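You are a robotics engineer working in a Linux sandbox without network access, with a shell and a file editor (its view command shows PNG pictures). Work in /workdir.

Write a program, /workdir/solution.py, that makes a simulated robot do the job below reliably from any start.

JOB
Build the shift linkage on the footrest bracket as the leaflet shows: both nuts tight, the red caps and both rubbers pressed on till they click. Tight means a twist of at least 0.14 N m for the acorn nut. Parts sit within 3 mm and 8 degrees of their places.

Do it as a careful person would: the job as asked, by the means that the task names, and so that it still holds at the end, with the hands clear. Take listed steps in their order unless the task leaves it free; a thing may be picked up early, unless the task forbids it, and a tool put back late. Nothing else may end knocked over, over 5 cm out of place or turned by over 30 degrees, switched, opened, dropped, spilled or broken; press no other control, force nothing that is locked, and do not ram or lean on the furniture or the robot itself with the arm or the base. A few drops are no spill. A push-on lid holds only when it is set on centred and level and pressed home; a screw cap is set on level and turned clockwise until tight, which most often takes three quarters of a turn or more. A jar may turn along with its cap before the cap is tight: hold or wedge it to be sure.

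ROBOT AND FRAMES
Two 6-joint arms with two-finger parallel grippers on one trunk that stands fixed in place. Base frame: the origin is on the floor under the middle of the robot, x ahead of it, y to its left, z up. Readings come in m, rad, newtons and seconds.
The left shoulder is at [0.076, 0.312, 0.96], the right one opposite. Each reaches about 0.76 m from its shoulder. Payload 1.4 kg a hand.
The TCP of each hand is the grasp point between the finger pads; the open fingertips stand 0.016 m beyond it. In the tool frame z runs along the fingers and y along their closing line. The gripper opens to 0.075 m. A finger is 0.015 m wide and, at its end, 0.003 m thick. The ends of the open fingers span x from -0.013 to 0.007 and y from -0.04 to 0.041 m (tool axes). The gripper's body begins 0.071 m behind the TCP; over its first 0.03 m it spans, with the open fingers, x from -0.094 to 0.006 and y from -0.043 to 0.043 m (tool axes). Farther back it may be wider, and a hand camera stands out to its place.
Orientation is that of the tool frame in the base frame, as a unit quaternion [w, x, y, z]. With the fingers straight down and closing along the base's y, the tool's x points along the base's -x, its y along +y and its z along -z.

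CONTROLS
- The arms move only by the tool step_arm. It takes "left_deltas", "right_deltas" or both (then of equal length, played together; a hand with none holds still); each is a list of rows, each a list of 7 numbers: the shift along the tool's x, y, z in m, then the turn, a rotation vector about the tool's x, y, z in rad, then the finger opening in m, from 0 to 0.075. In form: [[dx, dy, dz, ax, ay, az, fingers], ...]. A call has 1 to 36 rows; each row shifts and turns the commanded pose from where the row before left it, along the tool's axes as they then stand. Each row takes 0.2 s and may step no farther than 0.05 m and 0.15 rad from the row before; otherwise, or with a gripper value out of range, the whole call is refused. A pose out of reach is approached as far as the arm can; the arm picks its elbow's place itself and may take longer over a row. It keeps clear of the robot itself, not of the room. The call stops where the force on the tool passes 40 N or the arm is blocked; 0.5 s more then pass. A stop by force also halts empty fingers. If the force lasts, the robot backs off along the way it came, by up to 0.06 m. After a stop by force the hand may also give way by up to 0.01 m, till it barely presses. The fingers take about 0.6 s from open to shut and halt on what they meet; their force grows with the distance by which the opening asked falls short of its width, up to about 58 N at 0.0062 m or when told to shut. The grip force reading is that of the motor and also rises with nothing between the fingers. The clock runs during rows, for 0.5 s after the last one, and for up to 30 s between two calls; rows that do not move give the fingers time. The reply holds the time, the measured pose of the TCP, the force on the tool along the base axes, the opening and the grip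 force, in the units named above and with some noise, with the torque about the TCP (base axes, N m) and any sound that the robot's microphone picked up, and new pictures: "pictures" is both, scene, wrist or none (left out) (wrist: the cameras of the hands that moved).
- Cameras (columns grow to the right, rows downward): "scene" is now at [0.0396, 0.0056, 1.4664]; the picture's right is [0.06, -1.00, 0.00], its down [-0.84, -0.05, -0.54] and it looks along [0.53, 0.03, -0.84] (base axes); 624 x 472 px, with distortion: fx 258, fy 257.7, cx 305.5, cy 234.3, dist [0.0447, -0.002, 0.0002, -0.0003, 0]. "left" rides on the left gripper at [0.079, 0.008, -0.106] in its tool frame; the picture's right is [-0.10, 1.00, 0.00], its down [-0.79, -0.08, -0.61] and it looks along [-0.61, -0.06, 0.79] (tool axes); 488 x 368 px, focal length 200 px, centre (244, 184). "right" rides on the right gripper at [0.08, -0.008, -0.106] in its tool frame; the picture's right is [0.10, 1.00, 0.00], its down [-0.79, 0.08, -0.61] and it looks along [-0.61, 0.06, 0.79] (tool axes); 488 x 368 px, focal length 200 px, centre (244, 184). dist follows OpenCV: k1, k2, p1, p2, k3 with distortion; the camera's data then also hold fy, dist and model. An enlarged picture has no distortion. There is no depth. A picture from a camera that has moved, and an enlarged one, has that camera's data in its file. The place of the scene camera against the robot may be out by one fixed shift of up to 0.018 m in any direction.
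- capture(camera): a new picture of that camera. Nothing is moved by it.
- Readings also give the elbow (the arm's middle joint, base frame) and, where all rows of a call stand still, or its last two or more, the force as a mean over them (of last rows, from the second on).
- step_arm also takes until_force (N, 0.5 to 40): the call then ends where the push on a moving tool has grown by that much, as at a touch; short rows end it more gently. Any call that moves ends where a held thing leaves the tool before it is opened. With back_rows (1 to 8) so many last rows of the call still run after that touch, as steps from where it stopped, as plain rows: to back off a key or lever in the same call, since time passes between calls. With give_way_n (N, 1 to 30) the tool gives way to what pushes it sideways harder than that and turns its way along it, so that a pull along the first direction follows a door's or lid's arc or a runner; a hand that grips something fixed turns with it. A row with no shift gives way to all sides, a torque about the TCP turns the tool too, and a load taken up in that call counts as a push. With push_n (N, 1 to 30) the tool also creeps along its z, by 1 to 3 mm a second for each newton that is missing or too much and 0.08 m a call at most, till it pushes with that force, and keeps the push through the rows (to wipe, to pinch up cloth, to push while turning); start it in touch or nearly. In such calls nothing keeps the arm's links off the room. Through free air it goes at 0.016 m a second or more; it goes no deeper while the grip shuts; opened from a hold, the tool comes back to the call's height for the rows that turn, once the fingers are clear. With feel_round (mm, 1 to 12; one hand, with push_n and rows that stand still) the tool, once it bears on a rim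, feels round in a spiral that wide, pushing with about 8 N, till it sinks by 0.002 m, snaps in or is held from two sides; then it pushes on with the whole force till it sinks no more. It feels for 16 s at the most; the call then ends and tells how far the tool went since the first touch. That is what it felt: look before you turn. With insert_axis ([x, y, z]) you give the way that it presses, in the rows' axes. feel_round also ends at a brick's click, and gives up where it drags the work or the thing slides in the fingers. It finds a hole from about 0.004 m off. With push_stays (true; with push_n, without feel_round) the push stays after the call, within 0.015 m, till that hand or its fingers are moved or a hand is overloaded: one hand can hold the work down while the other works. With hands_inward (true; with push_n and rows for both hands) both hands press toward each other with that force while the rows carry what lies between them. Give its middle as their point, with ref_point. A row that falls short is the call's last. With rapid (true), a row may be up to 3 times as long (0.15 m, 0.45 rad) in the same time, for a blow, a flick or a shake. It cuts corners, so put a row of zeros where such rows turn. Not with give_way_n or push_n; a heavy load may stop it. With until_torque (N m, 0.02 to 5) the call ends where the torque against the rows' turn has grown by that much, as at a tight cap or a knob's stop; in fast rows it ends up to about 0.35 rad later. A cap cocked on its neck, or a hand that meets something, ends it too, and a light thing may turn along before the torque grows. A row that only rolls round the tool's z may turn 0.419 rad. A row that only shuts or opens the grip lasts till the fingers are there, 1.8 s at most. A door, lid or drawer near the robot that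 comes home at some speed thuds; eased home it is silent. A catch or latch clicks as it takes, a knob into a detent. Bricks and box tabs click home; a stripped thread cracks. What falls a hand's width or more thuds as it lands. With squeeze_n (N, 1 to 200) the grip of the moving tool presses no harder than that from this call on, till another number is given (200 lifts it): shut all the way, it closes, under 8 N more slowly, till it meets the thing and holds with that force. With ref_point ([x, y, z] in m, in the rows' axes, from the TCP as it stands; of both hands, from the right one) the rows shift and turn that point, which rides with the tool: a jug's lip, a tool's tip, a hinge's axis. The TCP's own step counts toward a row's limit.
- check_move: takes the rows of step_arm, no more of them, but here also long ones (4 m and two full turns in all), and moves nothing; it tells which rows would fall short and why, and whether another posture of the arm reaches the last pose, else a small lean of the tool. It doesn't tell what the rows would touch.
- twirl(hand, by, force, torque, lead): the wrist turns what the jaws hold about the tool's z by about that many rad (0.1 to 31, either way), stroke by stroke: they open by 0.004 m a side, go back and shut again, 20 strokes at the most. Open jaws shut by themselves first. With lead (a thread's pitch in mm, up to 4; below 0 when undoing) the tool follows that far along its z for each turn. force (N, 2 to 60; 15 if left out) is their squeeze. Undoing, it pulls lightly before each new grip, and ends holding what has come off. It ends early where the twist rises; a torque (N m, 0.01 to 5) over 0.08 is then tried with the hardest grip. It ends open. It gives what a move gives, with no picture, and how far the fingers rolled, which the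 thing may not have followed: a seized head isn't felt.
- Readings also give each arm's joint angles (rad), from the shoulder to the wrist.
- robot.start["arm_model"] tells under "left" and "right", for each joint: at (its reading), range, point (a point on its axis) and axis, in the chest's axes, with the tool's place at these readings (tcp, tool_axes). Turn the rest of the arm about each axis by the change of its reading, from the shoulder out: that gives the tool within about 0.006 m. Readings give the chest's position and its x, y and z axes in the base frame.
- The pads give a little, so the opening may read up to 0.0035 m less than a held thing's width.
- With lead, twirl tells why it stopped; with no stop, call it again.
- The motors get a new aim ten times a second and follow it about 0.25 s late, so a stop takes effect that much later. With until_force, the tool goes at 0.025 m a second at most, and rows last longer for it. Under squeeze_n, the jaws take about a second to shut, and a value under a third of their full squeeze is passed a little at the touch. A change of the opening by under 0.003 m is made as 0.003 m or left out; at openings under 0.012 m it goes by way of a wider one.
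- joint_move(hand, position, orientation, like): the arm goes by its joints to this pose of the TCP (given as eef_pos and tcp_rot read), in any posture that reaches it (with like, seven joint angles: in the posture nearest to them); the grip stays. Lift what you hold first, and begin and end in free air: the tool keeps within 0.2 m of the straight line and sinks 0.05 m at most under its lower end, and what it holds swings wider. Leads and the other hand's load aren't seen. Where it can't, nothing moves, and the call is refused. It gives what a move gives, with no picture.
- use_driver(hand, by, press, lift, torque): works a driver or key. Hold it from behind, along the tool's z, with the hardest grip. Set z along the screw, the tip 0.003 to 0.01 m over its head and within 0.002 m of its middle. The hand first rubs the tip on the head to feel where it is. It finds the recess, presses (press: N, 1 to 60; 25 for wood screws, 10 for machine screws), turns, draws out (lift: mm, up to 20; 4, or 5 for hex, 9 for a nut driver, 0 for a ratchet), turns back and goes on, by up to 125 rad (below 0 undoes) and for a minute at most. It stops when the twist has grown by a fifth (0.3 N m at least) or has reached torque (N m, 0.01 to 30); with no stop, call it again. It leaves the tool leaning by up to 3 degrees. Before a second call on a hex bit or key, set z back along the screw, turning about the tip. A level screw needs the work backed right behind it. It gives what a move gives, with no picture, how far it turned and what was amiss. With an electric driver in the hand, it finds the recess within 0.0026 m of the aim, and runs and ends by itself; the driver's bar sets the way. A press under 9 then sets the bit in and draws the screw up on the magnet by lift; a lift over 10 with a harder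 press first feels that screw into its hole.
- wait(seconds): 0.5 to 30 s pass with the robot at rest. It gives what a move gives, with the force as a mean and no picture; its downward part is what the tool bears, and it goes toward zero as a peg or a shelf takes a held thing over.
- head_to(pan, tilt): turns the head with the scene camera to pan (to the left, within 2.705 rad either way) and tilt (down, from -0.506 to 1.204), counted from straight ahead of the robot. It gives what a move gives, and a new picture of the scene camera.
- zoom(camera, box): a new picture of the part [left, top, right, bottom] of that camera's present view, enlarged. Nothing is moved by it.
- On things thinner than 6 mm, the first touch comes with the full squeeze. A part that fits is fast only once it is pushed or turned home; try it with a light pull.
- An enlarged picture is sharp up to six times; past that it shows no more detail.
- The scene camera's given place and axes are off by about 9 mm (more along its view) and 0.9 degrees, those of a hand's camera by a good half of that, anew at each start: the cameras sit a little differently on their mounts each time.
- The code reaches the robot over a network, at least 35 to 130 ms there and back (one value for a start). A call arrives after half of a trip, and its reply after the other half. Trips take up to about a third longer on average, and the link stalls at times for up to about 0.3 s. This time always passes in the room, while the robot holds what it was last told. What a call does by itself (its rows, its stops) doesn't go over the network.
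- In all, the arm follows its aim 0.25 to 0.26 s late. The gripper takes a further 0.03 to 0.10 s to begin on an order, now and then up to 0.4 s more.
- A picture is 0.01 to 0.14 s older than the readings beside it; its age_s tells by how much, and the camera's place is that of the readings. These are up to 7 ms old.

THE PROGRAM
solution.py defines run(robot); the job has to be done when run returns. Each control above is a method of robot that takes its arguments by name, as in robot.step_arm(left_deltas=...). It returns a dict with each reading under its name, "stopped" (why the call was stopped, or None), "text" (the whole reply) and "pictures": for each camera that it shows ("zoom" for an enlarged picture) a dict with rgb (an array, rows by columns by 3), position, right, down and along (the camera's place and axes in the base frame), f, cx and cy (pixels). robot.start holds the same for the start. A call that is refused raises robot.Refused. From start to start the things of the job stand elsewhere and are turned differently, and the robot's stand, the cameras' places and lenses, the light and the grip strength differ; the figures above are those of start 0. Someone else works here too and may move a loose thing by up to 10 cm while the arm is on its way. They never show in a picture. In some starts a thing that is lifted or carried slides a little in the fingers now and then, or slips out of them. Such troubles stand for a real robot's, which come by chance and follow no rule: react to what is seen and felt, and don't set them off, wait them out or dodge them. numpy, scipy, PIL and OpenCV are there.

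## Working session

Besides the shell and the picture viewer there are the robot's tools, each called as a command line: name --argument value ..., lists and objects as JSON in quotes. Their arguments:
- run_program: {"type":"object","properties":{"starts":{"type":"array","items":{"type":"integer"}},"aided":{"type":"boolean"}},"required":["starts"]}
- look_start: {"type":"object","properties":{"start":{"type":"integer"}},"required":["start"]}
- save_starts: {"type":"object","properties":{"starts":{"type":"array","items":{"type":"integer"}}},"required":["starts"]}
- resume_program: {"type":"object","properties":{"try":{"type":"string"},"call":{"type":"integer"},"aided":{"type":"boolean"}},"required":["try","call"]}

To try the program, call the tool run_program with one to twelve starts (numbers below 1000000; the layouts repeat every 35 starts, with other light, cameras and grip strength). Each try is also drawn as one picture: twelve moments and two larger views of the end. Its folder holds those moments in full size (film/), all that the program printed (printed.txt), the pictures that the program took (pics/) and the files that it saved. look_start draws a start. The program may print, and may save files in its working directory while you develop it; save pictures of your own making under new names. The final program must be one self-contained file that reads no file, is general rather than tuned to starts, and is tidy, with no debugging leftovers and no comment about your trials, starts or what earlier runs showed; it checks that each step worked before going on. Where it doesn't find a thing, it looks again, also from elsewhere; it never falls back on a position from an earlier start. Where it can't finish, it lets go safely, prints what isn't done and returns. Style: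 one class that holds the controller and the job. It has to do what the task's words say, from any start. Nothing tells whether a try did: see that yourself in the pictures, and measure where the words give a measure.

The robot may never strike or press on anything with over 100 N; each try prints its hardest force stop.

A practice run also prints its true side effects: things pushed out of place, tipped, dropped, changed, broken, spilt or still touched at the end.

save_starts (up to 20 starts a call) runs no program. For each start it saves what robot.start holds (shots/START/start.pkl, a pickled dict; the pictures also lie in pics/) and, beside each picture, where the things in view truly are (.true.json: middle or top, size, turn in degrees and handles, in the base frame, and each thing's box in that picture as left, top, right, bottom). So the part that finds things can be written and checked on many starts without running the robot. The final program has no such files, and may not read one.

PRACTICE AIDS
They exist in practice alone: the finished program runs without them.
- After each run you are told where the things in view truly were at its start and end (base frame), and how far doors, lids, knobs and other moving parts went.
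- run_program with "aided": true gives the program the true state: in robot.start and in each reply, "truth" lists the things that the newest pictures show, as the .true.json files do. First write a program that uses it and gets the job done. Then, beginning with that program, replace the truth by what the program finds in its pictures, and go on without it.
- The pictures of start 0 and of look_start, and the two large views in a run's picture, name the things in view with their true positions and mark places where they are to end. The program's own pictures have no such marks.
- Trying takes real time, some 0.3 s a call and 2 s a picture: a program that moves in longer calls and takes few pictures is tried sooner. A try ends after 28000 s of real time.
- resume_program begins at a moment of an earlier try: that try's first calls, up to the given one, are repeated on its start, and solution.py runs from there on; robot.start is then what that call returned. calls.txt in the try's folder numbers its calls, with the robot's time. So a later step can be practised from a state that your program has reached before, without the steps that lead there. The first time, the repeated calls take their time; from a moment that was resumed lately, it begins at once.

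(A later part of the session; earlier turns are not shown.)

```bash
cd /workdir; cat src/f_*.py src/g_*.py src/h_*.py
```

```text
# ---------------------------------------------------------------- where an arm truly is

# An arm's faults: six joint offsets, six joint sags, and a step each for base, tool and play.
PLAY = np.r_[1.5, 1.5, 1.2, np.full(3, 0.3 * DEG)]
USUAL_FAULTS = np.r_[np.zeros(7), -0.3, -0.6, -0.75, np.zeros(20)] * DEG
FAULT_SPREAD = np.r_[np.array([0.6, 1.2, 1, 2.3, 1.4, 2.3, 0.01, 1, 1, 1, 1, 0.01]) * DEG,
                     12, 12, 12, 0.3 * DEG, 0.3 * DEG, 1.2 * DEG, 1, 1, 1, np.full(3, 0.2 * DEG), PLAY]
STIFFNESS = np.repeat((80e3, 10e3), 3)  # N mm for each rad by which a joint's aim leads its reading


def make_arm(hand, chain):
    side = 1 if hand == "left" else -1
    return Record(hand=hand, side=side, chain=chain, q=chain.at, base=EYE, mount=None, opening=75, held=None,
                  faults=USUAL_FAULTS.copy(), doubt=np.diag(FAULT_SPREAD ** 2), strain=np.zeros(6),
                  parked=backward(chain, pose([230, side * 500, 1000]) @ downward(side * 0.5)))


def joint_errors(arm, q, faults):
    T, J = forward(arm.chain, q)
    weight = apply(T, [-35, 0, -120]) - T[..., :3, 3]
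    load = J[..., 2, :] + J[..., 3, :] * weight[..., 1:2] - J[..., 4, :] * weight[..., :1]
    return faults[..., :6] + faults[..., 6:12] * load / 300


def true_pose(arm, q=None, faults=None):
    q, faults = arm.q if q is None else q, arm.faults if faults is None else faults
    T = forward(arm.chain, q + joint_errors(arm, q, faults))[0]
    return nudged(nudged(arm.base, faults[..., 12:18]) @ T @ nudged(EYE, faults[..., 18:24]), faults[..., 24:])


def joints_for(arm, T):
    """The joint readings at which the tool truly stands at T; NaN where it cannot."""
    base, tool, play = arm.faults[12:].reshape(3, 6)
    q = backward(arm.chain, inv(nudged(arm.base, base)) @ nudged(T, -play) @ inv(nudged(EYE, tool)))
    return q - joint_errors(arm, np.nan_to_num(q), arm.faults)


def load_slopes(arm, point):
    """The joint torques that make the tool push along, and twist about, the work frame's axes at a point."""
    steps = gap(true_pose(arm) @ pose(point), true_pose(arm, arm.q + np.eye(6) * 1e-3) @ pose(point))
    return steps * 1e3


def strain_for(arm, force, point):
    return load_slopes(arm, point)[:, 2] * -force / STIFFNESS


def aim_depth(arm):
    """How far the joints' aims lie below the tool."""
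    return true_pose(arm)[2, 3] - true_pose(arm, arm.q + arm.strain)[2, 3]


def fault_slopes(arm):
    return gap(true_pose(arm), true_pose(arm, faults=arm.faults + np.diag(FAULT_SPREAD) / 100)).T / FAULT_SPREAD * 100


def pose_doubt(arm):
    slopes = fault_slopes(arm)
    return slopes @ arm.doubt @ slopes.T


def note_motion(arm, q):
    """Takes new joint readings; what was known about the play fades as the joints move."""
    travel = abs(q - arm.q).sum()
    if travel > 1e-3:
        keep = np.r_[np.ones(24), np.full(6, 0.96 * np.exp(-travel / 0.8))]
        arm.faults = arm.faults * keep
        arm.doubt = arm.doubt * np.outer(keep, keep) + np.diag((1 - keep ** 2) * FAULT_SPREAD ** 2)
    arm.q = q


def note_sighting(arm, T, information):
    """A Kalman update of the faults by a tool pose that match has found."""
    before = pose_doubt(arm)
    after = np.linalg.inv(np.linalg.inv(before) + information)
    gain = arm.doubt @ fault_slopes(arm).T @ np.linalg.inv(before)
    arm.faults = arm.faults + gain @ gap(true_pose(arm), T)
    arm.faults[24:] += gap(true_pose(arm), T)
    arm.doubt = arm.doubt - gain @ (before - after) @ gain.T


# ---------------------------------------------------------------- planning

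MAP_CORNER, MAP_SIZE = np.array([-260, -600]), np.array([720, 1200])
MARGINS = np.array([2, 4, 7, 12, 18])
GAZE = np.array([-0.61, 0, 0.79])
SIGHT_LINE = np.linspace([80, 0, -106], [0, 0, 12], 15)[4:12]


def height_maps(things, clutter):
    """Heights of everything on the bench, widened by each of the margins."""
    heights = clutter.copy()
    tray = np.round(rectangle(297, 657, (25, 0), 18) - MAP_CORNER).astype(np.int32)
    cv2.fillConvexPoly(heights, tray, 0)
    cv2.polylines(heights, [tray], True, 8, 3)
    tops = [apply(T, s.corners) for shape, T in things for s in shape.solids]
    for corners in tops:
        layer = np.full_like(heights, MAT_LEVEL)
        hull = cv2.convexHull(np.round(corners[:, :2] - MAP_CORNER).astype(np.int32))
        np.maximum(heights, cv2.fillConvexPoly(layer, hull, int(round(corners[:, 2].max()))), out=heights)
    maps = [heights]
    for growth in np.diff(MARGINS, prepend=0):
        maps.append(grown(maps[-1], int(growth)))
    return np.array(maps[1:])


def overhead(maps, points, margins):
    """How high the points are above the maps with the given margin indices."""
    cells = np.clip(np.round(points[..., :2] - MAP_CORNER).astype(int), 0, MAP_SIZE - 1)
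    return points[..., 2] - maps[margins, cells[..., 1], cells[..., 0]]


def posture_cost(arm, q):
    room, elbow = joint_room(arm.chain, q), np.nan_to_num(q[..., 2])
    cost = np.maximum(0, 1 - room / 0.35) ** 2 + 6 * np.maximum(0, 1 - elbow / 1.15) ** 2
    return np.where((room > 0.07) & (elbow > 0.42), cost, np.inf)


def crowding(arm, points):
    """The cost of bringing the hand's points near the robot's trunk and shoulder."""
    x, y, _ = np.moveaxis(apply(inv(arm.base), points), -1, 0)
    distance = np.hypot(x - 30, np.maximum(y * arm.side - 300, 0)).min(-1)
    return (np.maximum(0, 190 - distance) / 15) ** 2


def stance_cost(arm, maps, T, opening, rise, shut=None):
    """The cost of working with the tool at T after coming straight down by rise; inf where it cannot.

    With shut, the fingertips also have to be free to close to that width.
    """
    skyward = np.maximum(0, T[..., 2, :3] @ GAZE - 0.13)
    cost = np.where((abs(T[..., 2, 1]) < 0.7) & (T[..., 2, 2] < 0.05), 18 * skyward ** 2, np.inf)
    for height in (0, rise):
        good = np.isfinite(cost)
        if good.any():
            cost[good] += posture_cost(arm, joints_for(arm, raised(T[good], height))) / 2
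    good = np.flatnonzero(np.isfinite(cost))
    for batch in np.array_split(good, len(good) // 500 + 1):
        tools = T.reshape(-1, 4, 4)[batch]
        placed = apply(tools, hand_points(np.broadcast_to(opening, cost.shape).flat[batch]))
        close = [(overhead(maps, placed, HAND_MARGINS + k) < (3.5 + 2 * k) * HAND_MARGINS).sum(1) for k in range(3)]
        if shut is not None:
            tips = hand_points(np.broadcast_to(shut, cost.shape).flat[batch])[:, HAND_MARGINS == 0]
            close[0] += (overhead(maps, apply(tools, tips), 0) < 0).sum(1)
        blind = (overhead(maps, apply(tools, SIGHT_LINE), 1) < 3).any(1)
        cost.flat[batch] += np.where(close[0], np.inf, 0.1 * np.sqrt(close[1:]).sum(0) + blind + crowding(arm, placed))
    return cost


def best_turns(arm, maps, places, symmetry, grips, widths, gaps, rise, stroke=0):
    """For each place of a part and each grip: the least cost, with its tool pose and opening.

    With a stroke, the hand also has to be free to turn clockwise by that angle.
    """
    costs, tools, size = [], [], 10000 // (symmetry * len(grips)) + 1
    shut = widths[:, None] if len(gaps) > 1 else None
    for first in range(0, len(places), size):
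        T = places[first:first + size, None, None] @ turns(symmetry) @ grips[:, None]
        cost = np.array([stance_cost(arm, maps, T, widths[:, None] + extra, rise, shut) + 0.8 * k
                         for k, extra in enumerate(gaps)])
        if stroke:
            passed = [np.roll(cost, k, -1) for k in range(round(stroke * symmetry / 2 / np.pi) + 1)]
            leaning = np.where(T[..., 2, 2] < -0.85, 7 * (1 + T[..., 2, 2]), np.inf)
            cost = (np.mean(passed, 0) + np.max(passed, 0)) / 2 + leaning
        best = cost.min(0).argmin(-1)[..., None]
        costs.append(np.take_along_axis(cost, best[None], -1)[..., 0])
        tools.append(np.take_along_axis(T, best[..., None, None], 2)[:, :, 0])
    cost = np.concatenate(costs, 1)
    return Record(cost=cost.min(0), opening=widths + np.array(gaps)[cost.argmin(0)], tool=np.concatenate(tools))


def transfers(arms, maps, kind, way, starts, goals, goal_symmetry, rise, stroke=0):
    """The cheapest way to carry a part from each start to each goal in one grip."""
    plans = {}
    for arm in arms:
        pick = best_turns(arm, maps, starts, kind.symmetry, way.grips, way.widths, (15, 8), 45)
        usable = np.flatnonzero(np.isfinite(pick.cost).any(0))
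        if len(usable):
            place = best_turns(arm, maps, goals, goal_symmetry, way.grips[usable], way.widths[usable], (8,), rise, stroke)
            cost = (pick.cost + way.costs)[:, None, usable] + place.cost
            for (i, j), k in np.ndenumerate(cost.argmin(-1)):
                if cost[i, j, k] < (plans[i, j].cost if (i, j) in plans else np.inf):
                    first, last = pick.tool[i, usable[k]], place.tool[j, k]
                    plans[i, j] = Record(cost=cost[i, j, k], arm=arm, width=way.widths[usable[k]],
                                         opening=pick.opening[i, usable[k]], pick=first, place=last,
                                         goal=last @ inv(first) @ starts[i])
    return plans


def free_places(maps, kind, T, count):
    """Poses on the tray at which a part can be set down for a new grip, at so many turns of heading."""
    spots = [[x, y, 0] for x, y in product((-85, -20, 50), (-270, -200, -80, 0, 80, 190, 260))]
    places = (pose(spots)[:, None] @ turns(count) @ T).reshape(-1, 4, 4)
    points = apply(places, kind.shape.points[::8]) * [1, 1, 0]
    return places[(overhead(maps, points, 2) >= 0).all(1)]


def plans_to_seat(arms, maps, part, step, seat):
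    """Transfers to the seat, or else to a place from where a new grip gets there."""
    kind, start, goal = KINDS[part.kind], part.pose[None], raised(seat, step.short)[None]
    needs = step.turns, step.rise, STROKE if part.kind == "nut" else 0
    plans = [Record(**vars(plan), way=None, total=plan.cost)
             for plan in transfers(arms, maps, kind, part.way, start, goal, *needs).values()]
    for way in () if plans and plans[0].cost < 3 else kind.ways:
        places = free_places(maps, kind, way.pose, 18 if way.turned else 1)
        onward = transfers(arms, maps, kind, way, places, goal, *needs)
        if onward:
            places, costs = places[[i for i, _ in onward]], [plan.cost for plan in onward.values()]
            for (_, j), plan in transfers(arms, maps, kind, part.way, start, places, kind.symmetry, 30).items():
                plans.append(Record(**vars(plan), way=way, total=plan.cost + costs[j] + 1.5))
    return plans


def plans_to_right(arms, maps, part):
    """Transfers that leave a fallen part on the tray as nearly upright as one grip can."""
    kind, tilt, goals, costs = KINDS[part.kind], np.arccos(part.way.pose[2, 2]), [], []
    for left, lift in product(np.linspace(0, tilt, int(tilt / 0.25) + 2), (0, 4)):
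        T = turn(EY, left - tilt) @ part.way.pose @ pose(-kind.shape.points.mean(0))
        places = free_places(maps, kind, raised(on_ground(kind.shape, T), lift), 12)
        distances = np.linalg.norm(places[:, :2, 3] - part.pose[:2, 3], axis=1)
        for k in np.argsort(distances)[:48]:
            goals.append(places[k])
            costs.append(4 * left + 14 * max(left - 0.55, 0) + 0.3 * lift + distances[k] / 300)
    plans = transfers(arms, maps, kind, part.way, part.pose[None], np.array(goals), 1, 30) if goals else {}
    return [Record(**vars(plan), way=kind.ways[0], total=plan.cost + costs[j]) for (_, j), plan in plans.items()]


def plan_step(arms, maps, part, step, seat):
    plans = plans_to_right(arms, maps, part) if part.way.fallen else plans_to_seat(arms, maps, part, step, seat)
    return min(plans, key=lambda plan: plan.total, default=None)


def shun(way, grip):
    """Makes a grip that has failed, and those like it, a later choice."""
    tips = apply(way.pose @ way.grips, 16 * EZ)[:, 2] - apply(way.pose @ grip, 16 * EZ)[2]
    way.costs = way.costs + (np.linalg.norm(gap(way.grips, grip)[:, 3:], axis=1) < 0.2) + 0.7 * (abs(tips) < 1.3)


def drawn_back(T, distance):
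    """A tool pose moved upward at right angles to the fingers' closing line."""
    return pose(distance * unit(EZ - T[2, 1] * T[:3, 1])) @ T


def aligned(T, goal, free):
    """The goal for a part at T; a free part keeps its own turn about its axis."""
    if not free:
        return goal
    normal = np.cross(T[:3, 2], goal[:3, 2])
    return pose(goal[:3, 3], rot(unit(normal) * np.arctan2(np.linalg.norm(normal), T[:3, 2] @ goal[:3, 2])) @ T[:3, :3])


def rod_pose(eye, other):
    """The rod with its first eye at a point and its second toward another point."""
    along = unit(eye - other)
    across = unit(np.cross(along, EZ))
    return pose(eye - 70 * along, np.transpose([across, along, np.cross(across, along)]))


def plan_press(arms, maps, top, rise):
    """An arm, and its tool's pose with the shut fingertips on a point."""
    yaws, leans = np.meshgrid(np.arange(ROUND) * 2 * np.pi / ROUND, np.arange(0, 41, 10) * DEG)
    tips = np.multiply.outer(np.where(leans > 0, 5, 0.5), EX) + 16 * EZ
    T = (pose(top) @ downward(yaws, leans) @ pose(-tips)).reshape(-1, 4, 4)
    costs = np.array([stance_cost(arm, maps, T, 0, rise) + 4 * (1 + T[:, 2, 2]) for arm in arms])
    if not np.isfinite(costs.min()):
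        raise RuntimeError("no hand can get on top of the part")
    hand, best = np.unravel_index(costs.argmin(), costs.shape)
    return arms[hand], T[best]


def line(A, B, spacing=20):
    step = gap(A, B)
    count = int(max(np.linalg.norm(step[:3]) / spacing, np.linalg.norm(step[3:]) / 0.1)) + 2
    return nudged(A, np.outer(np.linspace(0, 1, count), step))


def joint_line(arm, a, b):
    fine = forward(arm.chain, np.linspace(a, b, 21))[0]
    steps = gap(fine[:-1], fine[1:])
    count = max(np.linalg.norm(steps[:, :3], axis=1).max() / 25, np.linalg.norm(steps[:, 3:], axis=1).max() / 0.11)
    return np.linspace(a, b, int(20 * count) + 2)


def refined(arm, path):
    """The path with stops put in wherever a step would be too long for a row."""
    return np.vstack([path[:1], *(joint_line(arm, a, b)[1:] for a, b in zip(path, path[1:]))])


def route(arm, maps, goal):
    """Joint readings from here to a pose: straight up as far as needed, across, and straight down.

    Where the arm cannot rise far enough, the way across may begin or end close over things.
    """
    points = hand_points(arm.opening)
    if arm.held:
        points = np.vstack([points, apply(arm.held.pose, arm.held.shape.points[::12])])

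    def clearances(path):
        tools = true_pose(arm, np.vstack([np.linspace(a, b, 3) for a, b in zip(path, path[1:])]))
        heights = overhead(maps, apply(tools, points), 3).min(1)
        needed = [heights[end] + 0.6 * np.linalg.norm(tools[:, :3, 3] - tools[end, :3, 3], axis=1) for end in (0, -1)]
        return heights.min() - 14, (heights - np.minimum(np.min(needed, 0), 14)).min()

    def climbs(T):
        paths = [joints_for(arm, line(T, raised(T, height))) for height in (0, 25, 50, 80, 120, 160)]
        return [path for path in paths if joint_room(arm.chain, path).min() > 0.02 and path[:, 2].min() > 0.25]

    pairs = sorted(product(climbs(true_pose(arm)) or [arm.q[None]], climbs(goal)), key=lambda pair: sum(map(len, pair)))
    close_ones = []
    for lift, (up, down) in product((0, 0.25, 0.5), pairs):
        shoulder = np.eye(6)[1] * -lift
        stops = np.array([up[-1], up[-1] + shoulder, down[-1] + shoulder, down[-1]] if lift else [up[-1], down[-1]])
        if np.isfinite(stops).all():
            across = refined(arm, stops)
            path, (spare, eased) = np.vstack([up[:-1], across, down[-2::-1]]), clearances(across)
            if spare > 0:
                return path
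            if eased > -12:
                close_ones.append((spare + 5 * eased, path))
    if not close_ones:
        raise RuntimeError(f"the {arm.hand} arm finds no free way")
    return max(close_ones, key=lambda item: item[0])[1]
# ---------------------------------------------------------------- the job

def make_step(name, kind, on, seat, entry, snug=None, short=0, turns=None):
    """A part that goes down a stud to its seat, which is given in the frame of an earlier step's part.

    The stud stands entry above the seat and fits closely from snug down; the hand lets go short of the seat.
    The part may go on at so many turns of heading.
    """
    return Record(name=name, kind=kind, on=on, seat=pose(seat), entry=entry, snug=snug or entry, short=short,
                  rise=entry - short + 20, turns=turns or KINDS[kind].symmetry)


STEPS = [
    make_step("bushing", "bushing", None, (*PIVOT, 26), 29.8),
    make_step("lever", "lever", None, (*PIVOT, 30), 25.8, snug=12),
    make_step("washer", "washer", None, (*PIVOT, 42), 13.8, short=5),
    make_step("shift arm", "arm", None, (*SHAFT, 26), 29.8, snug=16.7),
    make_step("pivot nut", "nut", None, (*PIVOT, 45), 10.8, turns=ROUND),
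    make_step("shaft nut", "nut", None, (*SHAFT, 45), 10.8, turns=ROUND),
    make_step("rod", "rod", "shift arm", (-CRANK, 70, 16), 16.3, turns=1),
    make_step("lever's cap", "cap", "lever", (-CRANK, 0, 20), 8),
    make_step("shift arm's cap", "cap", "shift arm", (-CRANK, 0, 24), 8.4),
    make_step("peg rubber", "peg rubber", None, (*POST, 26), 80.5, short=15),
    make_step("toe rubber", "toe rubber", "lever", (*TOE, 12), 35.6, short=8),
]


PLAN_AREA = (-190, 370, -460, 460)
CALIBRATION_STANCES = [((-70, 110, 170), -0.2, 0.25), ((-90, -40, 110), -0.9, 0.1), ((-100, -60, 100), 0.4, 0.6),
                       ((-10, 230, 150), -1.3, 0.3), ((-70, -30, 170), -0.3, 0.8)]
LOOKOUTS = [((-60, 230, 170), 0, 0), ((30, 210, 170), 0, 0.35)]
TRIES = 14
STROKE = 60 * DEG
TAPS = [(0, 4), (0, 7), (1.2, 5), (-1.2, 5), (0, 12), (2.4, 6), (-2.4, 6)]  # shift of the aim, push in N
TIGHT = 0.14
PUSH_FITS = ("cap", "peg rubber", "toe rubber")
GAINS = np.repeat((0.65, 0.45), 3)
SPRING = 0.5  # N for each mm by which the tool is aimed into what it touches
SEARCH_ORDER = ["cap", "bushing", "lever", "peg rubber", "arm", "rod", "toe rubber", "washer", "nut"]
HELD_DOUBT = spread((1, 0.3, 1), (0.008, 0.03, 0.02))
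SLIDE_DOUBT = spread((3, 0.3, 3), (0.02, 0.1, 0.03))
LOOSE_LEVER_DOUBT = spread((0.05, 0.05, 0.2), (0.02, 0.03, 0.04))
SWIVEL_DOUBT = spread(0.01, (0.0001, 0.0001, 0.03))
LEVER_ASTRAY = spread(0, (0, 0, 0.1))
```

```bash
cd /workdir; cat src/a_*.py src/d_*.py
```

```text
"""Builds the shift linkage on the footrest bracket with two arms and three cameras.

Lengths are in mm and angles in rad. Poses are 4 x 4 matrices in the work frame, which has its
origin on the tray floor under the middle of the bracket, y along the bracket and z up.
"""
import re
from functools import partial
from itertools import product
from types import SimpleNamespace as Record

import cv2
import numpy as np
from scipy.spatial.transform import Rotation

DEG = np.pi / 180
EX, EY, EZ = np.eye(3)
EYE = np.eye(4)
HANDS = ("left", "right")


# ---------------------------------------------------------------- rigid motions

def unit(v):
    return v / np.maximum(np.linalg.norm(v, axis=-1, keepdims=True), 1e-12)


def rot(vector):
    vector = np.array(vector, float)
    return Rotation.from_rotvec(vector.reshape(-1, 3)).as_matrix().reshape(*vector.shape, 3)


def rotvec(R):
    return Rotation.from_matrix(np.array(R).reshape(-1, 3, 3)).as_rotvec().reshape(R.shape[:-1])


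def pose(p=(0, 0, 0), R=np.eye(3)):
    p = np.asarray(p, float)
    T = np.zeros((*np.broadcast_shapes(p.shape[:-1], R.shape[:-2]), 4, 4))
    T[..., :3, :3], T[..., :3, 3], T[..., 3, 3] = R, p, 1
    return T


def turn(axis, angle):
    return pose(R=rot(np.multiply.outer(angle, axis)))


def inv(T):
    R = np.swapaxes(T[..., :3, :3], -1, -2)
    return pose(-(R @ T[..., :3, 3:])[..., 0], R)


def apply(T, points):
    points = np.asarray(points, float)
    shift = T[..., :3, 3] if points.ndim == 1 else T[..., None, :3, 3]
    return points @ np.swapaxes(T[..., :3, :3], -1, -2) + shift


def nudged(T, step):
    """T shifted, and turned about its own origin, by a step along the outer axes."""
    return pose(T[..., :3, 3] + step[..., :3], rot(step[..., 3:]) @ T[..., :3, :3])


def gap(A, B):
    """The step that nudges A into B."""
    R = B[..., :3, :3] @ np.swapaxes(A[..., :3, :3], -1, -2)
    return np.concatenate([B[..., :3, 3] - A[..., :3, 3], rotvec(R)], -1)


def raised(T, height):
    return pose(np.multiply.outer(height, EZ)) @ T


def wrap(angle, period=2 * np.pi):
    return (angle + period / 2) % period - period / 2


def angle_about(axis, a, b):
    def dot(u, v):
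        return (u * v).sum(-1)
    return np.arctan2(dot(np.cross(a, b), axis), dot(a, b) - dot(a, axis) * dot(b, axis))


def heading(T):
    return np.arctan2(T[..., 1, 0], T[..., 0, 0])


def downward(yaw, lean=0.0):
    """Fingers down with the camera on the side opposite yaw; they lean toward yaw by lean."""
    return turn(EZ, yaw) @ turn(EY, np.pi - np.asarray(lean))


# ---------------------------------------------------------------- arm kinematics

def make_chain(model, chest):
    used = [0, 1, 3, 4, 5, 6]
    points = (np.array(model["point"])[used] + chest) * 1000
    axes = unit(np.array(model["axis"])[used])
    axes[2] = axes[3] = axes[1]
    tool = pose((np.array(model["tcp"]) + chest) * 1000,
                Rotation.from_matrix(np.transpose(model["tool_axes"])).as_matrix())
    wrist = points[5] + axes[5] * ((points[4] - points[5]) @ axes[5])
    return Record(at=np.array(model["at"])[used], limits=np.array(model["range"])[used],
                  points=points, axes=axes, tool=tool, wrist=wrist)


def forward(chain, q):
    """Tool poses and Jacobians for joint angles."""
    T, axes, points = EYE, [], []
    for axis, point, angle in zip(chain.axes, chain.points, np.moveaxis(q - chain.at, -1, 0)):
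        T = T @ pose(point) @ turn(axis, angle) @ pose(-point)
        axes.append(T[..., :3, :3] @ axis)
        points.append(apply(T, point))
    T = T @ chain.tool
    columns = [np.concatenate([np.cross(a, T[..., :3, 3] - p), a], -1) for a, p in zip(axes, points)]
    return T, np.stack(columns, -1)


def backward(chain, T):
    """Joint angles for tool poses; the elbow's is NaN where the arm is too short."""
    p, a = chain.points, chain.axes
    out = unit(np.cross(a[1], EZ))
    out *= np.sign(out @ (chain.wrist - p[0]))
    up = np.cross(a[1], out)

    def flat(v):
        return v @ out + 1j * (v @ up)

    M = T @ inv(chain.tool)
    swing = angle_about(a[0], out, apply(M, chain.wrist) - p[0])
    M = pose(p[0]) @ turn(a[0], -swing) @ pose(-p[0]) @ M
    roll_axis = M[..., :3, :3] @ a[5]
    bend_axis = unit(np.cross(a[1], roll_axis)) * np.sign(np.cross(a[1], a[5]) @ a[4])
    pitch = np.angle(flat(bend_axis) / flat(a[4]))
    reach = flat(apply(M, chain.wrist) - p[1]) - flat(chain.wrist - p[3]) * np.exp(1j * pitch)
    upper, fore = flat(p[2] - p[1]), flat(p[3] - p[2])
    with np.errstate(invalid="ignore"):
        fold = np.arccos((abs(reach) ** 2 - abs(upper) ** 2 - abs(fore) ** 2) / (2 * abs(upper * fore)))
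    elbow = fold * np.sign(np.angle(fore / upper)) - np.angle(fore / upper)
    shoulder = np.angle(reach) - np.angle(upper + fore * np.exp(1j * elbow))
    R = rot(np.multiply.outer(pitch, a[1]))
    bend = angle_about(bend_axis, R @ a[5], roll_axis)
    roll = angle_about(roll_axis, bend_axis, M[..., :3, :3] @ a[4])
    q = chain.at + np.stack([swing, shoulder, elbow, pitch - shoulder - elbow, bend, roll], -1)
    middle = chain.limits.mean(1)
    return middle + wrap(q - middle)


def joint_room(chain, q):
    """How far the nearest joint is from its limit."""
    room = np.minimum(q - chain.limits[:, 0], chain.limits[:, 1] - q)
    return np.nan_to_num(room, nan=-1.0).min(-1)


# ---------------------------------------------------------------- matching shapes to pictures

def make_view(picture):
    axes = np.transpose([picture[name] for name in ("right", "down", "along")])
    rgb = np.asarray(picture["rgb"])
    return Record(rgb=rgb, f=picture["f"], centre=np.array([picture["cx"], picture["cy"]]) - 0.5,
                  size=np.array(rgb.shape[1::-1]), maps={},
                  pose=pose(np.array(picture["position"]) * 1000, Rotation.from_matrix(axes).as_matrix()),
                  tones=cv2.GaussianBlur(np.sqrt(rgb.astype(np.float32) + 8) * 16, (0, 0), 0.8))


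def project(view, points):
    return points[..., :2] / np.maximum(points[..., 2:], 1e-3) * view.f + view.centre


def in_frame(view, pixels, margin=3):
    return ((pixels > margin) & (pixels < view.size - 1 - margin)).all(-1)


def moved(screens, T):
    return [(shape, T @ place, slack) for shape, place, slack in screens]


def outline(view, shape, T, screens=(), spacing=4):
    """Visible edge points of a shape at T (camera frame): indices, pixels and normals."""
    eye = inv(T)[:3, 3]
    front, front2 = (((eye - shape.points) * n).sum(1) > 0 for n in shape.normals)
    index = np.flatnonzero(np.where(shape.smooth, front != front2, front | front2))
    points = apply(T, shape.points[index])
    pixels = project(view, points)
    normals = unit(project(view, points + 0.1 * shape.along[index] @ T[:3, :3].T) - pixels)[:, ::-1] * [1, -1]
    cells = np.c_[pixels // spacing, np.arctan2(*normals.T) % np.pi // 0.8] @ [1e6, 1e2, 1]
    keep = np.flatnonzero(in_frame(view, pixels) & (points[:, 2] > 10))
    keep = keep[~hidden(shape, eye, shape.points[index[keep]])]
    keep = keep[np.unique(cells[keep], return_index=True)[1]]
    for screen, place, slack in screens:
        back = inv(place)
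        keep = keep[~hidden(screen, back[:3, 3], apply(back, points[keep]), slack)]
    return index[keep], pixels[keep], normals[keep]


def find_edges(view, pixels, normals, reach):
    """Distance along each normal to the likeliest edge, and that edge's weight."""
    steps = np.arange(-reach - 1, reach + 1.01, 0.5)
    profile = 0
    for side in (-1.5, 0, 1.5):
        spots = (pixels + side * normals[:, ::-1] * [1, -1])[:, None] + steps[:, None] * normals[:, None]
        profile = profile + cv2.remap(view.tones, spots.astype(np.float32), None, cv2.INTER_LINEAR,
                                      borderMode=cv2.BORDER_REPLICATE)
    slope = np.linalg.norm(profile[:, 2:] - profile[:, :-2], axis=2) / 3
    a, b, c, steps = slope[:, :-2], slope[:, 1:-1], slope[:, 2:], steps[2:-2]
    merit = np.where((b >= a) & (b > c), np.sqrt(b) * np.exp(-0.5 * (steps / (0.6 * reach)) ** 2), 0)
    best = np.arange(len(pixels)), merit.argmax(1)
    weight = np.where(merit[best] > 0, np.clip((b[best] - 2.5) / 10, 0, 1), 0)
    shift = steps[best[1]] + 0.25 * (a - c)[best] / np.minimum((a - 2 * b + c)[best], -1e-6)
    return np.where(weight > 0, shift, 0), weight


def edge_maps(view, shrink):
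    """How strongly each pixel shows an edge, for twelve directions."""
    if shrink not in view.maps:
        tones = cv2.resize(view.tones, None, fx=1 / shrink, fy=1 / shrink, interpolation=cv2.INTER_AREA)
        gx, gy = (cv2.Sobel(tones, cv2.CV_32F, k, 1 - k, scale=1 / 8) for k in (1, 0))
        xx, xy, yy = (gx * gx).sum(2), (gx * gy).sum(2), (gy * gy).sum(2)
        power = xx + yy + 1e-6
        strength = np.sqrt(power) / (np.sqrt(power) + 5)
        maps = []
        for angle in np.arange(12) * np.pi / 6:
            response = strength * np.maximum(0, ((xx - yy) * np.cos(angle) + 2 * xy * np.sin(angle)) / power) ** 2
            maps.append(cv2.GaussianBlur(response, (0, 0), 1.1) - cv2.GaussianBlur(response, (0, 0), 7))
        view.maps[shrink] = np.array(maps, np.float32)
    return view.maps[shrink]


def best_shift(view, pixels, normals, reach, shrink=1):
    """The shift in pixels, up to reach, that lays an outline best on the picture, and its merit."""
    maps, r = edge_maps(view, shrink), int(reach / shrink)
    bins = np.round(np.arctan2(normals[:, 1], normals[:, 0]) / np.pi * 12).astype(int) % 12
    total = np.zeros((2 * r + 1, 2 * r + 1), np.float32)
    for (x, y), k in zip((np.round((pixels + 0.5) / shrink - 0.5).astype(int) - r).tolist(), bins):
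        patch = maps[k, max(y, 0):max(y + 2 * r + 1, 0), max(x, 0):max(x + 2 * r + 1, 0)]
        top, left = max(-y, 0), max(-x, 0)
        total[top:top + patch.shape[0], left:left + patch.shape[1]] += patch
    row, column = np.unravel_index(total.argmax(), total.shape)
    return np.array([column - r, row - r]) * shrink, float(total[row, column])


def spread(shift, tilt):
    """A pose's covariance from its deviations along and about x, y and z."""
    return np.diag(np.r_[np.broadcast_to(shift, 3), np.broadcast_to(tilt, 3)] ** 2 + 1e-10)


def target(shape, T, doubt=None, riding=False):
    """A shape to match; it rides with the camera's carrier or stands in the work frame."""
    return Record(shape=shape, pose=T, prior=T, doubt=doubt, riding=riding, score=0.0, count=0)


def match(views, carrier, doubt, mount, targets, screens=(), reaches=(6, 4, 3, 2, 2), start=None):
    """Fits the pose of a camera's carrier, and of the targets in doubt, to the pictures' edges.

    Screens ride with the carrier and only cover things. Returns the carrier's pose and the
    information that the pictures hold about it; targets get their pose and score.
    """
    T = carrier if start is None else start
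    loose = [t for t in targets if t.doubt is not None]
    slots = {id(t): slice(6 * k + 6, 6 * k + 12) for k, t in enumerate(loose)}
    priors = np.zeros((6 * len(loose) + 6,) * 2)
    for k, covariance in enumerate([doubt] + [t.doubt for t in loose]):
        priors[6 * k:6 * k + 6, 6 * k:6 * k + 6] = np.linalg.inv(covariance)

    def seen_from(t):
        return inv(mount if t.riding else T @ mount)

    for reach in reaches:
        found = []
        for t in targets:
            others = moved(screens, inv(mount)) + [(o.shape, seen_from(o) @ o.pose, 0.15) for o in targets if o is not t]
            for view in views:
                index, pixels, normals = outline(view, t.shape, seen_from(t) @ t.pose, others)
                if len(index):
                    shift, weight = find_edges(view, pixels, normals, reach)
                    found.append((t, view, index, pixels + shift[:, None] * normals, normals, weight))
        for _ in range(3):
            H = priors.copy()
            b = priors @ np.concatenate([gap(T, carrier)] + [gap(t.pose, t.prior) for t in loose])
            for t in targets:
                t.score = t.count = 0
            for t, view, index, edges, normals, weight in found:
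                V, points = seen_from(t), apply(t.pose, t.shape.points[index])
                P = apply(V, points)
                miss = ((edges - project(view, P)) * normals).sum(1)
                scale = view.f / P[:, 2]
                slope = np.c_[normals, -(normals * P[:, :2]).sum(1) / P[:, 2]] * scale[:, None] @ V[:3, :3]
                J = np.zeros((len(index), len(b)))
                if not t.riding:
                    J[:, :6] = -np.c_[slope, np.cross(points - T[:3, 3], slope)]
                if t.doubt is not None:
                    J[:, slots[id(t)]] = np.c_[slope, np.cross(points - t.pose[:3, 3], slope)]
                trust = weight / (1 + (miss / (0.3 * reach)) ** 2) ** 2 / (0.4 + 0.04 * scale ** 2)
                H += J.T @ (J * trust[:, None])
                b += J.T @ (trust * miss)
                t.score += (weight * (abs(miss) < 0.8 + 0.1 * scale)).sum()
                t.count += len(index)
            step = np.linalg.solve(H, b)
            T = nudged(T, step[:6])
            for t in loose:
                t.pose = nudged(t.pose, step[slots[id(t)]])
    for t in targets:
        t.score /= max(t.count, 1)
    return T, np.linalg.inv(np.linalg.inv(H)[:6, :6]) - priors[:6, :6]
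```

```bash
cd /workdir; cat src/e_*.py
```

```text
def sweep(view, shape, guesses, reach, screens=(), shrink=1, keep=4):
    """The best of several guesses (camera frame), each slid across the picture by up to reach pixels."""
    found = []
    for T in guesses:
        index, pixels, normals = outline(view, shape, T, screens, 3 + 2 * shrink)
        if len(index) > 10:
            shift, merit = best_shift(view, pixels, normals, reach, shrink)
            middle = apply(T, shape.points[index]).mean(0)
            shifted = middle + np.r_[shift, 0] * middle[2] / view.f
            found.append((merit / len(index) ** 0.5, pose(R=rot(np.cross(unit(middle), unit(shifted)))) @ T))
    return [T for _, T in sorted(found, key=lambda item: -item[0])[:keep]]


def likely_poses(T, doubt, count):
    draws = np.random.default_rng(0).normal(size=(count // 2, 6)) @ np.linalg.cholesky(doubt).T
    return nudged(T, np.vstack([np.zeros(6), draws, -draws]))


def find_carrier(views, carrier, doubt, mount, targets, screens, guesses, reach, shrink=1):
    """Like match, from a rough start: the first target, the station, is swept for in the first view."""
    best = (-1, carrier)
    swept = sweep(views[0], targets[0].shape, guesses, reach, moved(screens, inv(mount)), shrink)
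    for T in [inv(carrier @ mount), *swept]:
        T, _ = match(views[:1], carrier, doubt, mount, targets[:1], screens, (7, 5, 3, 2), inv(mount @ T))
        best = max(best, (targets[0].score, T), key=lambda item: item[0])
    return match(views, carrier, doubt, mount, targets, screens, (5, 3, 2, 2), best[1])


def find_tool(view, T, doubt, mount, targets, screens):
    """The tool's pose from one wide view; the more it is in doubt, the more guesses are tried."""
    blur = np.sqrt(np.trace(doubt[:3, :3]) + 150 ** 2 * np.trace(doubt[3:, 3:]))
    if blur < 2:
        return match([view], T, doubt, mount, targets, screens, (6, 4, 3))[0]
    guesses = inv(likely_poses(T, 2 * doubt, int(min(5 * blur, 50))) @ mount)
    return find_carrier([view], T, 4 * doubt, mount, targets, screens, guesses, min(4 + 3 * blur, 35))[0]


def refit(views, carrier, mount, lost, targets, screens, doubt):
    """Looks for one of the targets afresh, from many guesses; the carrier's pose is taken as known."""
    screens = screens + [(t.shape, t.pose if t.riding else inv(carrier) @ t.pose, 0.15)
                         for t in targets if t is not lost]
    tries = [target(lost.shape, lost.pose, doubt, lost.riding) for _ in range(21)]
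    for attempt, guess in zip(tries, likely_poses(lost.pose, doubt, 20)):
        attempt.pose = guess
        match(views, carrier, spread(0, 0), mount, [attempt], screens, (6, 4, 2))
    best = max(tries, key=lambda t: t.score * t.count / (t.count + 40) * (1.1 if t is tries[0] else 1))
    lost.pose = lost.prior = best.pose


def along_sight(part, fitted, eye, down):
    """A held part's fitted pose, slid along the line of sight toward where it was gripped.

    Its size in a picture tells its distance poorly, and if it has slid in the fingers, then downward.
    """
    middle = part.shape.points.mean(0)
    spot = apply(fitted, middle)
    ray = spot - eye
    by_grip = ray @ np.linalg.inv(0.5 ** 2 * np.eye(3) + 2 ** 2 * np.outer(down, down))
    by_size = part.shape.points.var(0).sum() / 0.12 ** 2
    return pose(ray * (by_grip @ (apply(part.grip, middle) - spot)) / (by_grip @ ray + by_size)) @ fitted


def find_mount(view, opening, nominal):
    """A hand camera's pose on its tool, from its view of the fingers at a known opening."""
    fingers = target(make_shape(finger_solids(1, opening) + finger_solids(-1, opening)), EYE)
    guesses = [inv(nominal @ pose([0, 0, depth])) for depth in (-8, -4, 0, 4, 8)]
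    return find_carrier([view], nominal, spread(4, 0.006), EYE, [fingers], (), guesses, 0.11 * view.f)[0]


def plan_view(views, camera, area, scale=1.0):
    """The pictures of one camera joined into one that looks straight down on an area."""
    eye = camera[:3, 3]
    flat = pose(eye, np.diag([1.0, -1, -1]))
    size = (np.array([area[1] - area[0], area[3] - area[2]]) * scale).astype(int)
    view = Record(f=scale * eye[2], centre=np.array([eye[0] - area[0], area[3] - eye[1]]) * scale, size=size,
                  pose=flat, maps={}, tones=np.zeros((size[1], size[0], 3), np.float32))
    grid = np.dstack([*np.meshgrid(np.arange(size[0]), np.arange(size[1])), np.zeros(size[::-1])])
    rays = (grid - np.r_[view.centre, -view.f]) @ (inv(camera) @ flat)[:3, :3].T
    for source in views:
        pixels = project(source, rays).astype(np.float32)
        inside = in_frame(source, pixels) | (source is views[0])
        view.tones[inside] = cv2.remap(source.tones, pixels, None, cv2.INTER_LINEAR,
                                       borderMode=cv2.BORDER_REPLICATE)[inside]
    return view


def silhouette(view, shape, T):
    mask = np.zeros(view.size[::-1], np.uint8)
    for s in shape.solids:
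        cv2.fillConvexPoly(mask, cv2.convexHull(project(view, apply(T, s.corners)).round().astype(np.int32)), 1)
    return mask


def grown(image, radius):
    return cv2.dilate(image, cv2.getStructuringElement(cv2.MORPH_ELLIPSE, (2 * radius + 1,) * 2))


def rest_doubt(part, camera):
    """The doubt about a loose part. On the level, a grazing view leaves its height freer; a fallen one
    is known least along the line of sight on which it was found.
    """
    if part.way.fallen:
        return spread(1.5, 0.1) + np.pad(np.outer(part.sight, part.sight) * 5 ** 2, (0, 3))
    slope = max(unit(camera[:3, 3] - part.pose[:3, 3])[2], 0.2)
    return spread((4, 4, 0.3 / slope), (0.001, 0.001, 0.1 if part.way.turned else 0.001))


def middle_of(part):
    return apply(part.pose, part.shape.points.mean(0))


def sweep_part(view, camera, part, screens, reach, yaws=(-0.2, -0.1, 0, 0.1, 0.2)):
    """Poses of a loose part, moved and turned about the upright to where the view shows it best."""
    middle, eye, found = middle_of(part), camera[:3, 3], []
    guesses = pose(middle) @ turn(EZ, np.array(yaws if part.way.turned else [0])) @ pose(-middle) @ part.pose
    pixels = reach * view.f / np.linalg.norm(middle - eye)
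    for T in sweep(view, part.shape, inv(camera) @ guesses, pixels, screens, keep=2 + len(yaws) // 10):
        motion = camera @ T @ inv(part.pose)
        ray = apply(motion, middle) - eye
        weighted = np.linalg.solve(rest_doubt(part, camera)[:3, :3], ray)
        spot = eye + ray * (weighted @ (middle - eye)) / (weighted @ ray)
        found.append(pose(spot) @ turn(EZ, heading(motion) * part.way.turned) @ pose(-middle) @ part.pose)
    return found


def fits_of(part, guesses, views, camera, screens=(), reaches=(6, 4, 3, 2)):
    tries = [target(part.shape, guess, rest_doubt(part, camera)) for guess in guesses]
    for attempt in tries:
        match(views, camera, spread(0, 0), EYE, [attempt], screens, reaches)
    return tries


def best_of(fits):
    return max(fits, key=lambda fit: fit.score)


def follow_part(view, camera, part, screens):
    """A loose part's fit in a hand's view; of fits that look alike, the one nearest to where it was surveyed."""
    def merit(fit):
        step = gap(part.surveyed, fit.pose)
        return fit.score - 0.012 * np.linalg.norm(step[:3]) - 0.4 * np.linalg.norm(step[3:])

    guesses = [part.surveyed, *sweep_part(view, camera, part, screens, 5 if part.score else 18)]
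    return max(fits_of(part, guesses, [view], camera, screens, (4, 3, 2)), key=merit)


def log_colours(plan):
    """The plan view's log colours, counted from the grey of the bracket's plate."""
    logs = np.log(np.maximum(plan.tones ** 2 / 256 - 5, 1))
    spots = project(plan, apply(inv(plan.pose), np.linspace([-45, -120, 13], [-45, 120, 13], 60))).astype(int)
    return logs - np.median(logs[spots[:, 1], spots[:, 0]], axis=0)


def ramp(values, zero, one):
    return np.clip((values - zero) / (one - zero), 0, 1).astype(np.float32)


def tint_maps(plan):
    """How much each spot looks like a cap, the bushing, a nut, or anything but the blue tray and green mat."""
    red, green, blue = cv2.split(log_colours(plan))
    glitter = cv2.GaussianBlur(abs(green - cv2.GaussianBlur(green, (0, 0), 2.5)), (0, 0), 1.5)
    strange = ramp(np.maximum(green, blue) - red, 0.2, 0.06)
    return {"cap": ramp(red - green, 0.4, 0.7), "bushing": ramp(green - blue, 0.25, 0.55),
            "nut": ramp(glitter, 0.03, 0.15) * grown(cv2.blur(strange, (3, 3)), 5), "any": strange}


def bulky(mask):
    """Those regions of a mask that are wider than any part."""
    return cv2.morphologyEx(mask.astype(np.uint8), cv2.MORPH_OPEN, cv2.getStructuringElement(cv2.MORPH_ELLIPSE, (57, 57)))


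def clutter_map(scene):
    """Heights of what stands round the tray: the leaflet leans back, and other things are low."""
    x, y = np.meshgrid(*(np.arange(size) + corner for size, corner in zip(MAP_SIZE, MAP_CORNER)))
    ground = np.dstack([x, y, np.full(x.shape, MAT_LEVEL)])
    pixels = project(scene.plan, apply(inv(scene.plan.pose), ground)).astype(np.float32)
    strange, yellow = (cv2.remap(cv2.blur(scene.tints[name], (5, 5)), pixels, None, cv2.INTER_NEAREST,
                                 borderMode=cv2.BORDER_REPLICATE) > 0.4 for name in ("any", "bushing"))
    strange &= x > TRAY[1]
    depth = np.maximum.accumulate(bulky(strange & ~yellow) | (x > 200) & (abs(y) > 500), axis=1).cumsum(1)
    heights = np.where(depth > 0, np.minimum(10 + 1.8 * depth, 270), MAT_LEVEL)
    return np.maximum(heights, np.where(bulky(strange) | (abs(y) > 432) & (x > -170), 50, MAT_LEVEL)).astype(np.int16)


def stencil(plan, shape, T):
    """Weights that take the mean inside a shape less the mean round it, and their corner in the plan view."""
    mask = silhouette(plan, shape, inv(plan.pose) @ T)
    x, y, width, height = cv2.boundingRect(mask)
    mask = np.pad(mask[y:y + height, x:x + width], 6)
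    ring = grown(mask, 6) - grown(mask, 1)
    return (mask / max(mask.sum(), 1) - ring / max(ring.sum(), 1)).astype(np.float32), np.array([x, y]) - 6


def best_fit(plan, tint, shape, T, reach):
    """The greatest contrast of a shape in a tint map when it is shifted by up to reach, and its pose there."""
    weights, corner = stencil(plan, shape, T)
    size = np.array(weights.shape[::-1]) + 2 * reach
    patch = cv2.warpAffine(tint, np.c_[np.eye(2), reach - corner], tuple(map(int, size)), flags=cv2.INTER_NEAREST)
    _, contrast, _, best = cv2.minMaxLoc(cv2.matchTemplate(patch, weights, cv2.TM_CCORR))
    scale = (plan.pose[2, 3] - apply(T, shape.points.mean(0))[2]) / plan.f
    return contrast, pose([*(np.array(best) - reach) * [scale, -scale], 0]) @ T


def candidates(plan, tint, kind, ways, count):
    """Parts at the likeliest few places on the tray and the mat."""
    shape, found = KINDS[kind].shape, []
    for way in ways:
        radius = np.linalg.norm(apply(way.pose, shape.points)[:, :2], axis=1).max()
        span = np.pi if way.lying else 2 * np.pi / (1 if way.fallen else KINDS[kind].symmetry)
        for x, y, yaw in product((-65, 155), (-330, -110, 110, 330), np.arange(0, span, min(6 / radius, 0.35))):
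            found.append((*best_fit(plan, tint, shape, pose([x, y, -1]) @ turn(EZ, yaw) @ way.pose, 112), way))
    parts = []
    for contrast, T, way in sorted(found, key=lambda item: -item[0]):
        spot = apply(T, shape.points.mean(0))
        near = sum(np.linalg.norm(middle_of(part) - spot) < 25 for part in parts)
        if len(parts) < count and near < count / 3 and contrast > 0.2:
            T = raised(T, ground_level(*spot[:2]) + 1)
            parts.append(make_part(kind, best_fit(plan, tint, shape, T, 8)[1], way))
    return parts


def end_for_end(part):
    """The pose of a part that is turned round about the upright through its middle."""
    middle = apply(part.pose, (part.shape.points.min(0) + part.shape.points.max(0)) / 2)
    return pose(middle) @ turn(EZ, np.pi) @ pose(-middle) @ part.pose


def end_tones(view, T, radii):
    """Tones on rings round the origin of a part at T; None if that end of it is not seen."""
    pixels = project(view, apply(T, [np.c_[circle(radius), np.zeros(32)] for radius in radii])).astype(np.float32)
    if unit(inv(T)[:3, 3])[2] > -0.28 or not in_frame(view, pixels).all():
        return None
    return cv2.remap(view.tones, pixels, None, cv2.INTER_LINEAR).mean(2)


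def hollowness(view, shape, T):
    """Above zero if the end at a rubber's origin is shaded like a hole, below if it is even."""
    bore = np.linalg.norm(shape.points[:, :2], axis=1).min()
    tones = end_tones(view, T, bore * np.array([0.3, 0.5, 0.7, 0.85]))
    return 0 if tones is None else np.clip((tones.std() - 5.7) / 15, -0.15, 0.15)


def openness(view, T):
    """Above zero if the end at a cap's origin is darker in the middle, as its open end is, and below if not."""
    tones = end_tones(view, T, [1, 2, 4.8, 5.8])
    return 0 if tones is None else np.clip(0.85 - tones[:2].mean() / tones[2:].mean(), -0.15, 0.15)


def right_way_round(part, view, camera, screens=()):
    """Fits a lying part both ways round and keeps the likelier; earlier views count through its trust."""
    fits = [best_of(fits_of(part, T @ pose(np.outer([-4, -2, 0, 2, 4], EZ)), [view], camera, screens))
            for T in (part.pose, end_for_end(part))]
    kept, turned = (fit.score + hollowness(view, part.shape, inv(camera) @ fit.pose) for fit in fits)
    trust = part.trust / 2 + kept - turned
    best = fits[0] if trust >= 0 else fits[1]
    part.pose, part.trust = best.pose, abs(trust)
    return best


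def overview(views, camera):
    """What one camera shows of the bench: a wide view first, then close ones."""
    plan = plan_view(views, camera, PLAN_AREA)
    return Record(close=views[1:], camera=camera, plan=plan, tints=tint_maps(plan))


def nearest_view(scene, part):
    spot = apply(inv(scene.camera), middle_of(part))
    return min(scene.close, key=lambda view: np.linalg.norm(project(view, spot) - view.size / 2))


def rate(part, scene, tint, ground=None):
    """Fits a loose part to the close views, and to the ground if that is given; its merit counts edges and tint."""
    view = nearest_view(scene, part)
    part.sight = unit(scene.camera[:3, 3] - middle_of(part))
    if ground is not None:
        part.pose = grounded(part, ground)
    if part.way.lying:
        best = right_way_round(part, view, scene.camera)
    else:
        options = {"yaws": np.r_[-0.1, 0.1, np.arange(0, 6.2, 0.17)]} if part.way.fallen else {}
        guesses = [part.pose, *sweep_part(view, scene.camera, part, (), 9, **options)]
        best = best_of(fits_of(part, guesses, scene.close, scene.camera))
    part.pose = best.pose
    if ground is not None:
        part.pose = grounded(part, ground)
    part.merit = best.score + best_fit(scene.plan, tint, part.shape, part.pose, 2)[0]
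    if part.way.fallen:
        askew = np.ptp(part.shape.points, axis=0).max() * min(np.arccos(part.pose[2, 2]), 1)
        strayed = abs(np.arccos(part.pose[2, 2]) - np.arccos(part.way.pose[2, 2])) > 0.45
        part.merit -= 1 if strayed or askew < 7 else 0.05
    if part.kind == "cap" and ground is not None:
        T = inv(scene.camera) @ part.pose
        part.merit += openness(view, T) - openness(view, T @ pose(13 * EZ) @ turn(EX, np.pi))


def terrain(parts):
    """Heights of the fixtures and of some parts, a little narrowed."""
    things = [(FIXTURES, EYE)] + [(part.shape, part.pose) for part in parts]
    return cv2.erode(height_maps(things, np.full(MAP_SIZE[::-1], MAT_LEVEL, np.int16))[0], np.ones((9, 9)))[None]


def grounded(part, ground):
    """A part's pose, slid along its line of sight to the lowest place at which it is clear of the ground."""
    poses = pose(np.outer(np.arange(-30, 90, 0.5), part.sight)) @ part.pose
    return poses[np.argmax(overhead(ground, apply(poses, part.shape.points[::2]), 0).min(1) > -0.2)]


def novelty(scene, first):
    """How much each spot has changed since the first scene, other than by a part being taken from there."""
    difference = np.log(scene.plan.tones / first.plan.tones)
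    shading = cv2.medianBlur(np.clip(128 + 200 * difference, 0, 255).astype(np.uint8), 61)
    difference -= (shading.astype(np.float32) - 128) / 200
    bared = grown(first.tints["any"], 2) * (1 - scene.tints["any"]) * (1 - cover(scene, FIXTURES, EYE))
    return ramp(np.linalg.norm(cv2.blur(difference, (3, 3)), axis=2), 0.08, 0.4) * (1 - bared)


def cover(scene, shape, T):
    return grown(silhouette(scene.plan, shape, inv(scene.plan.pose) @ T), 3)


def free_tint(scene, kind, parts, new):
    """The tint map for a kind of part, without the known parts, the leaflet and the fixtures, but with what is new."""
    taken = grown(bulky(scene.tints["any"] > 0.5), 3) | cover(scene, FIXTURES, EYE)
    taken[:28] = taken[-28:] = 1
    tint = np.where(taken, new, 1) * scene.tints.get(kind, np.maximum(scene.tints["any"], new))
    for part in parts:
        tint *= 1 - cover(scene, part.shape, part.pose)
    return tint.astype(np.float32)
```

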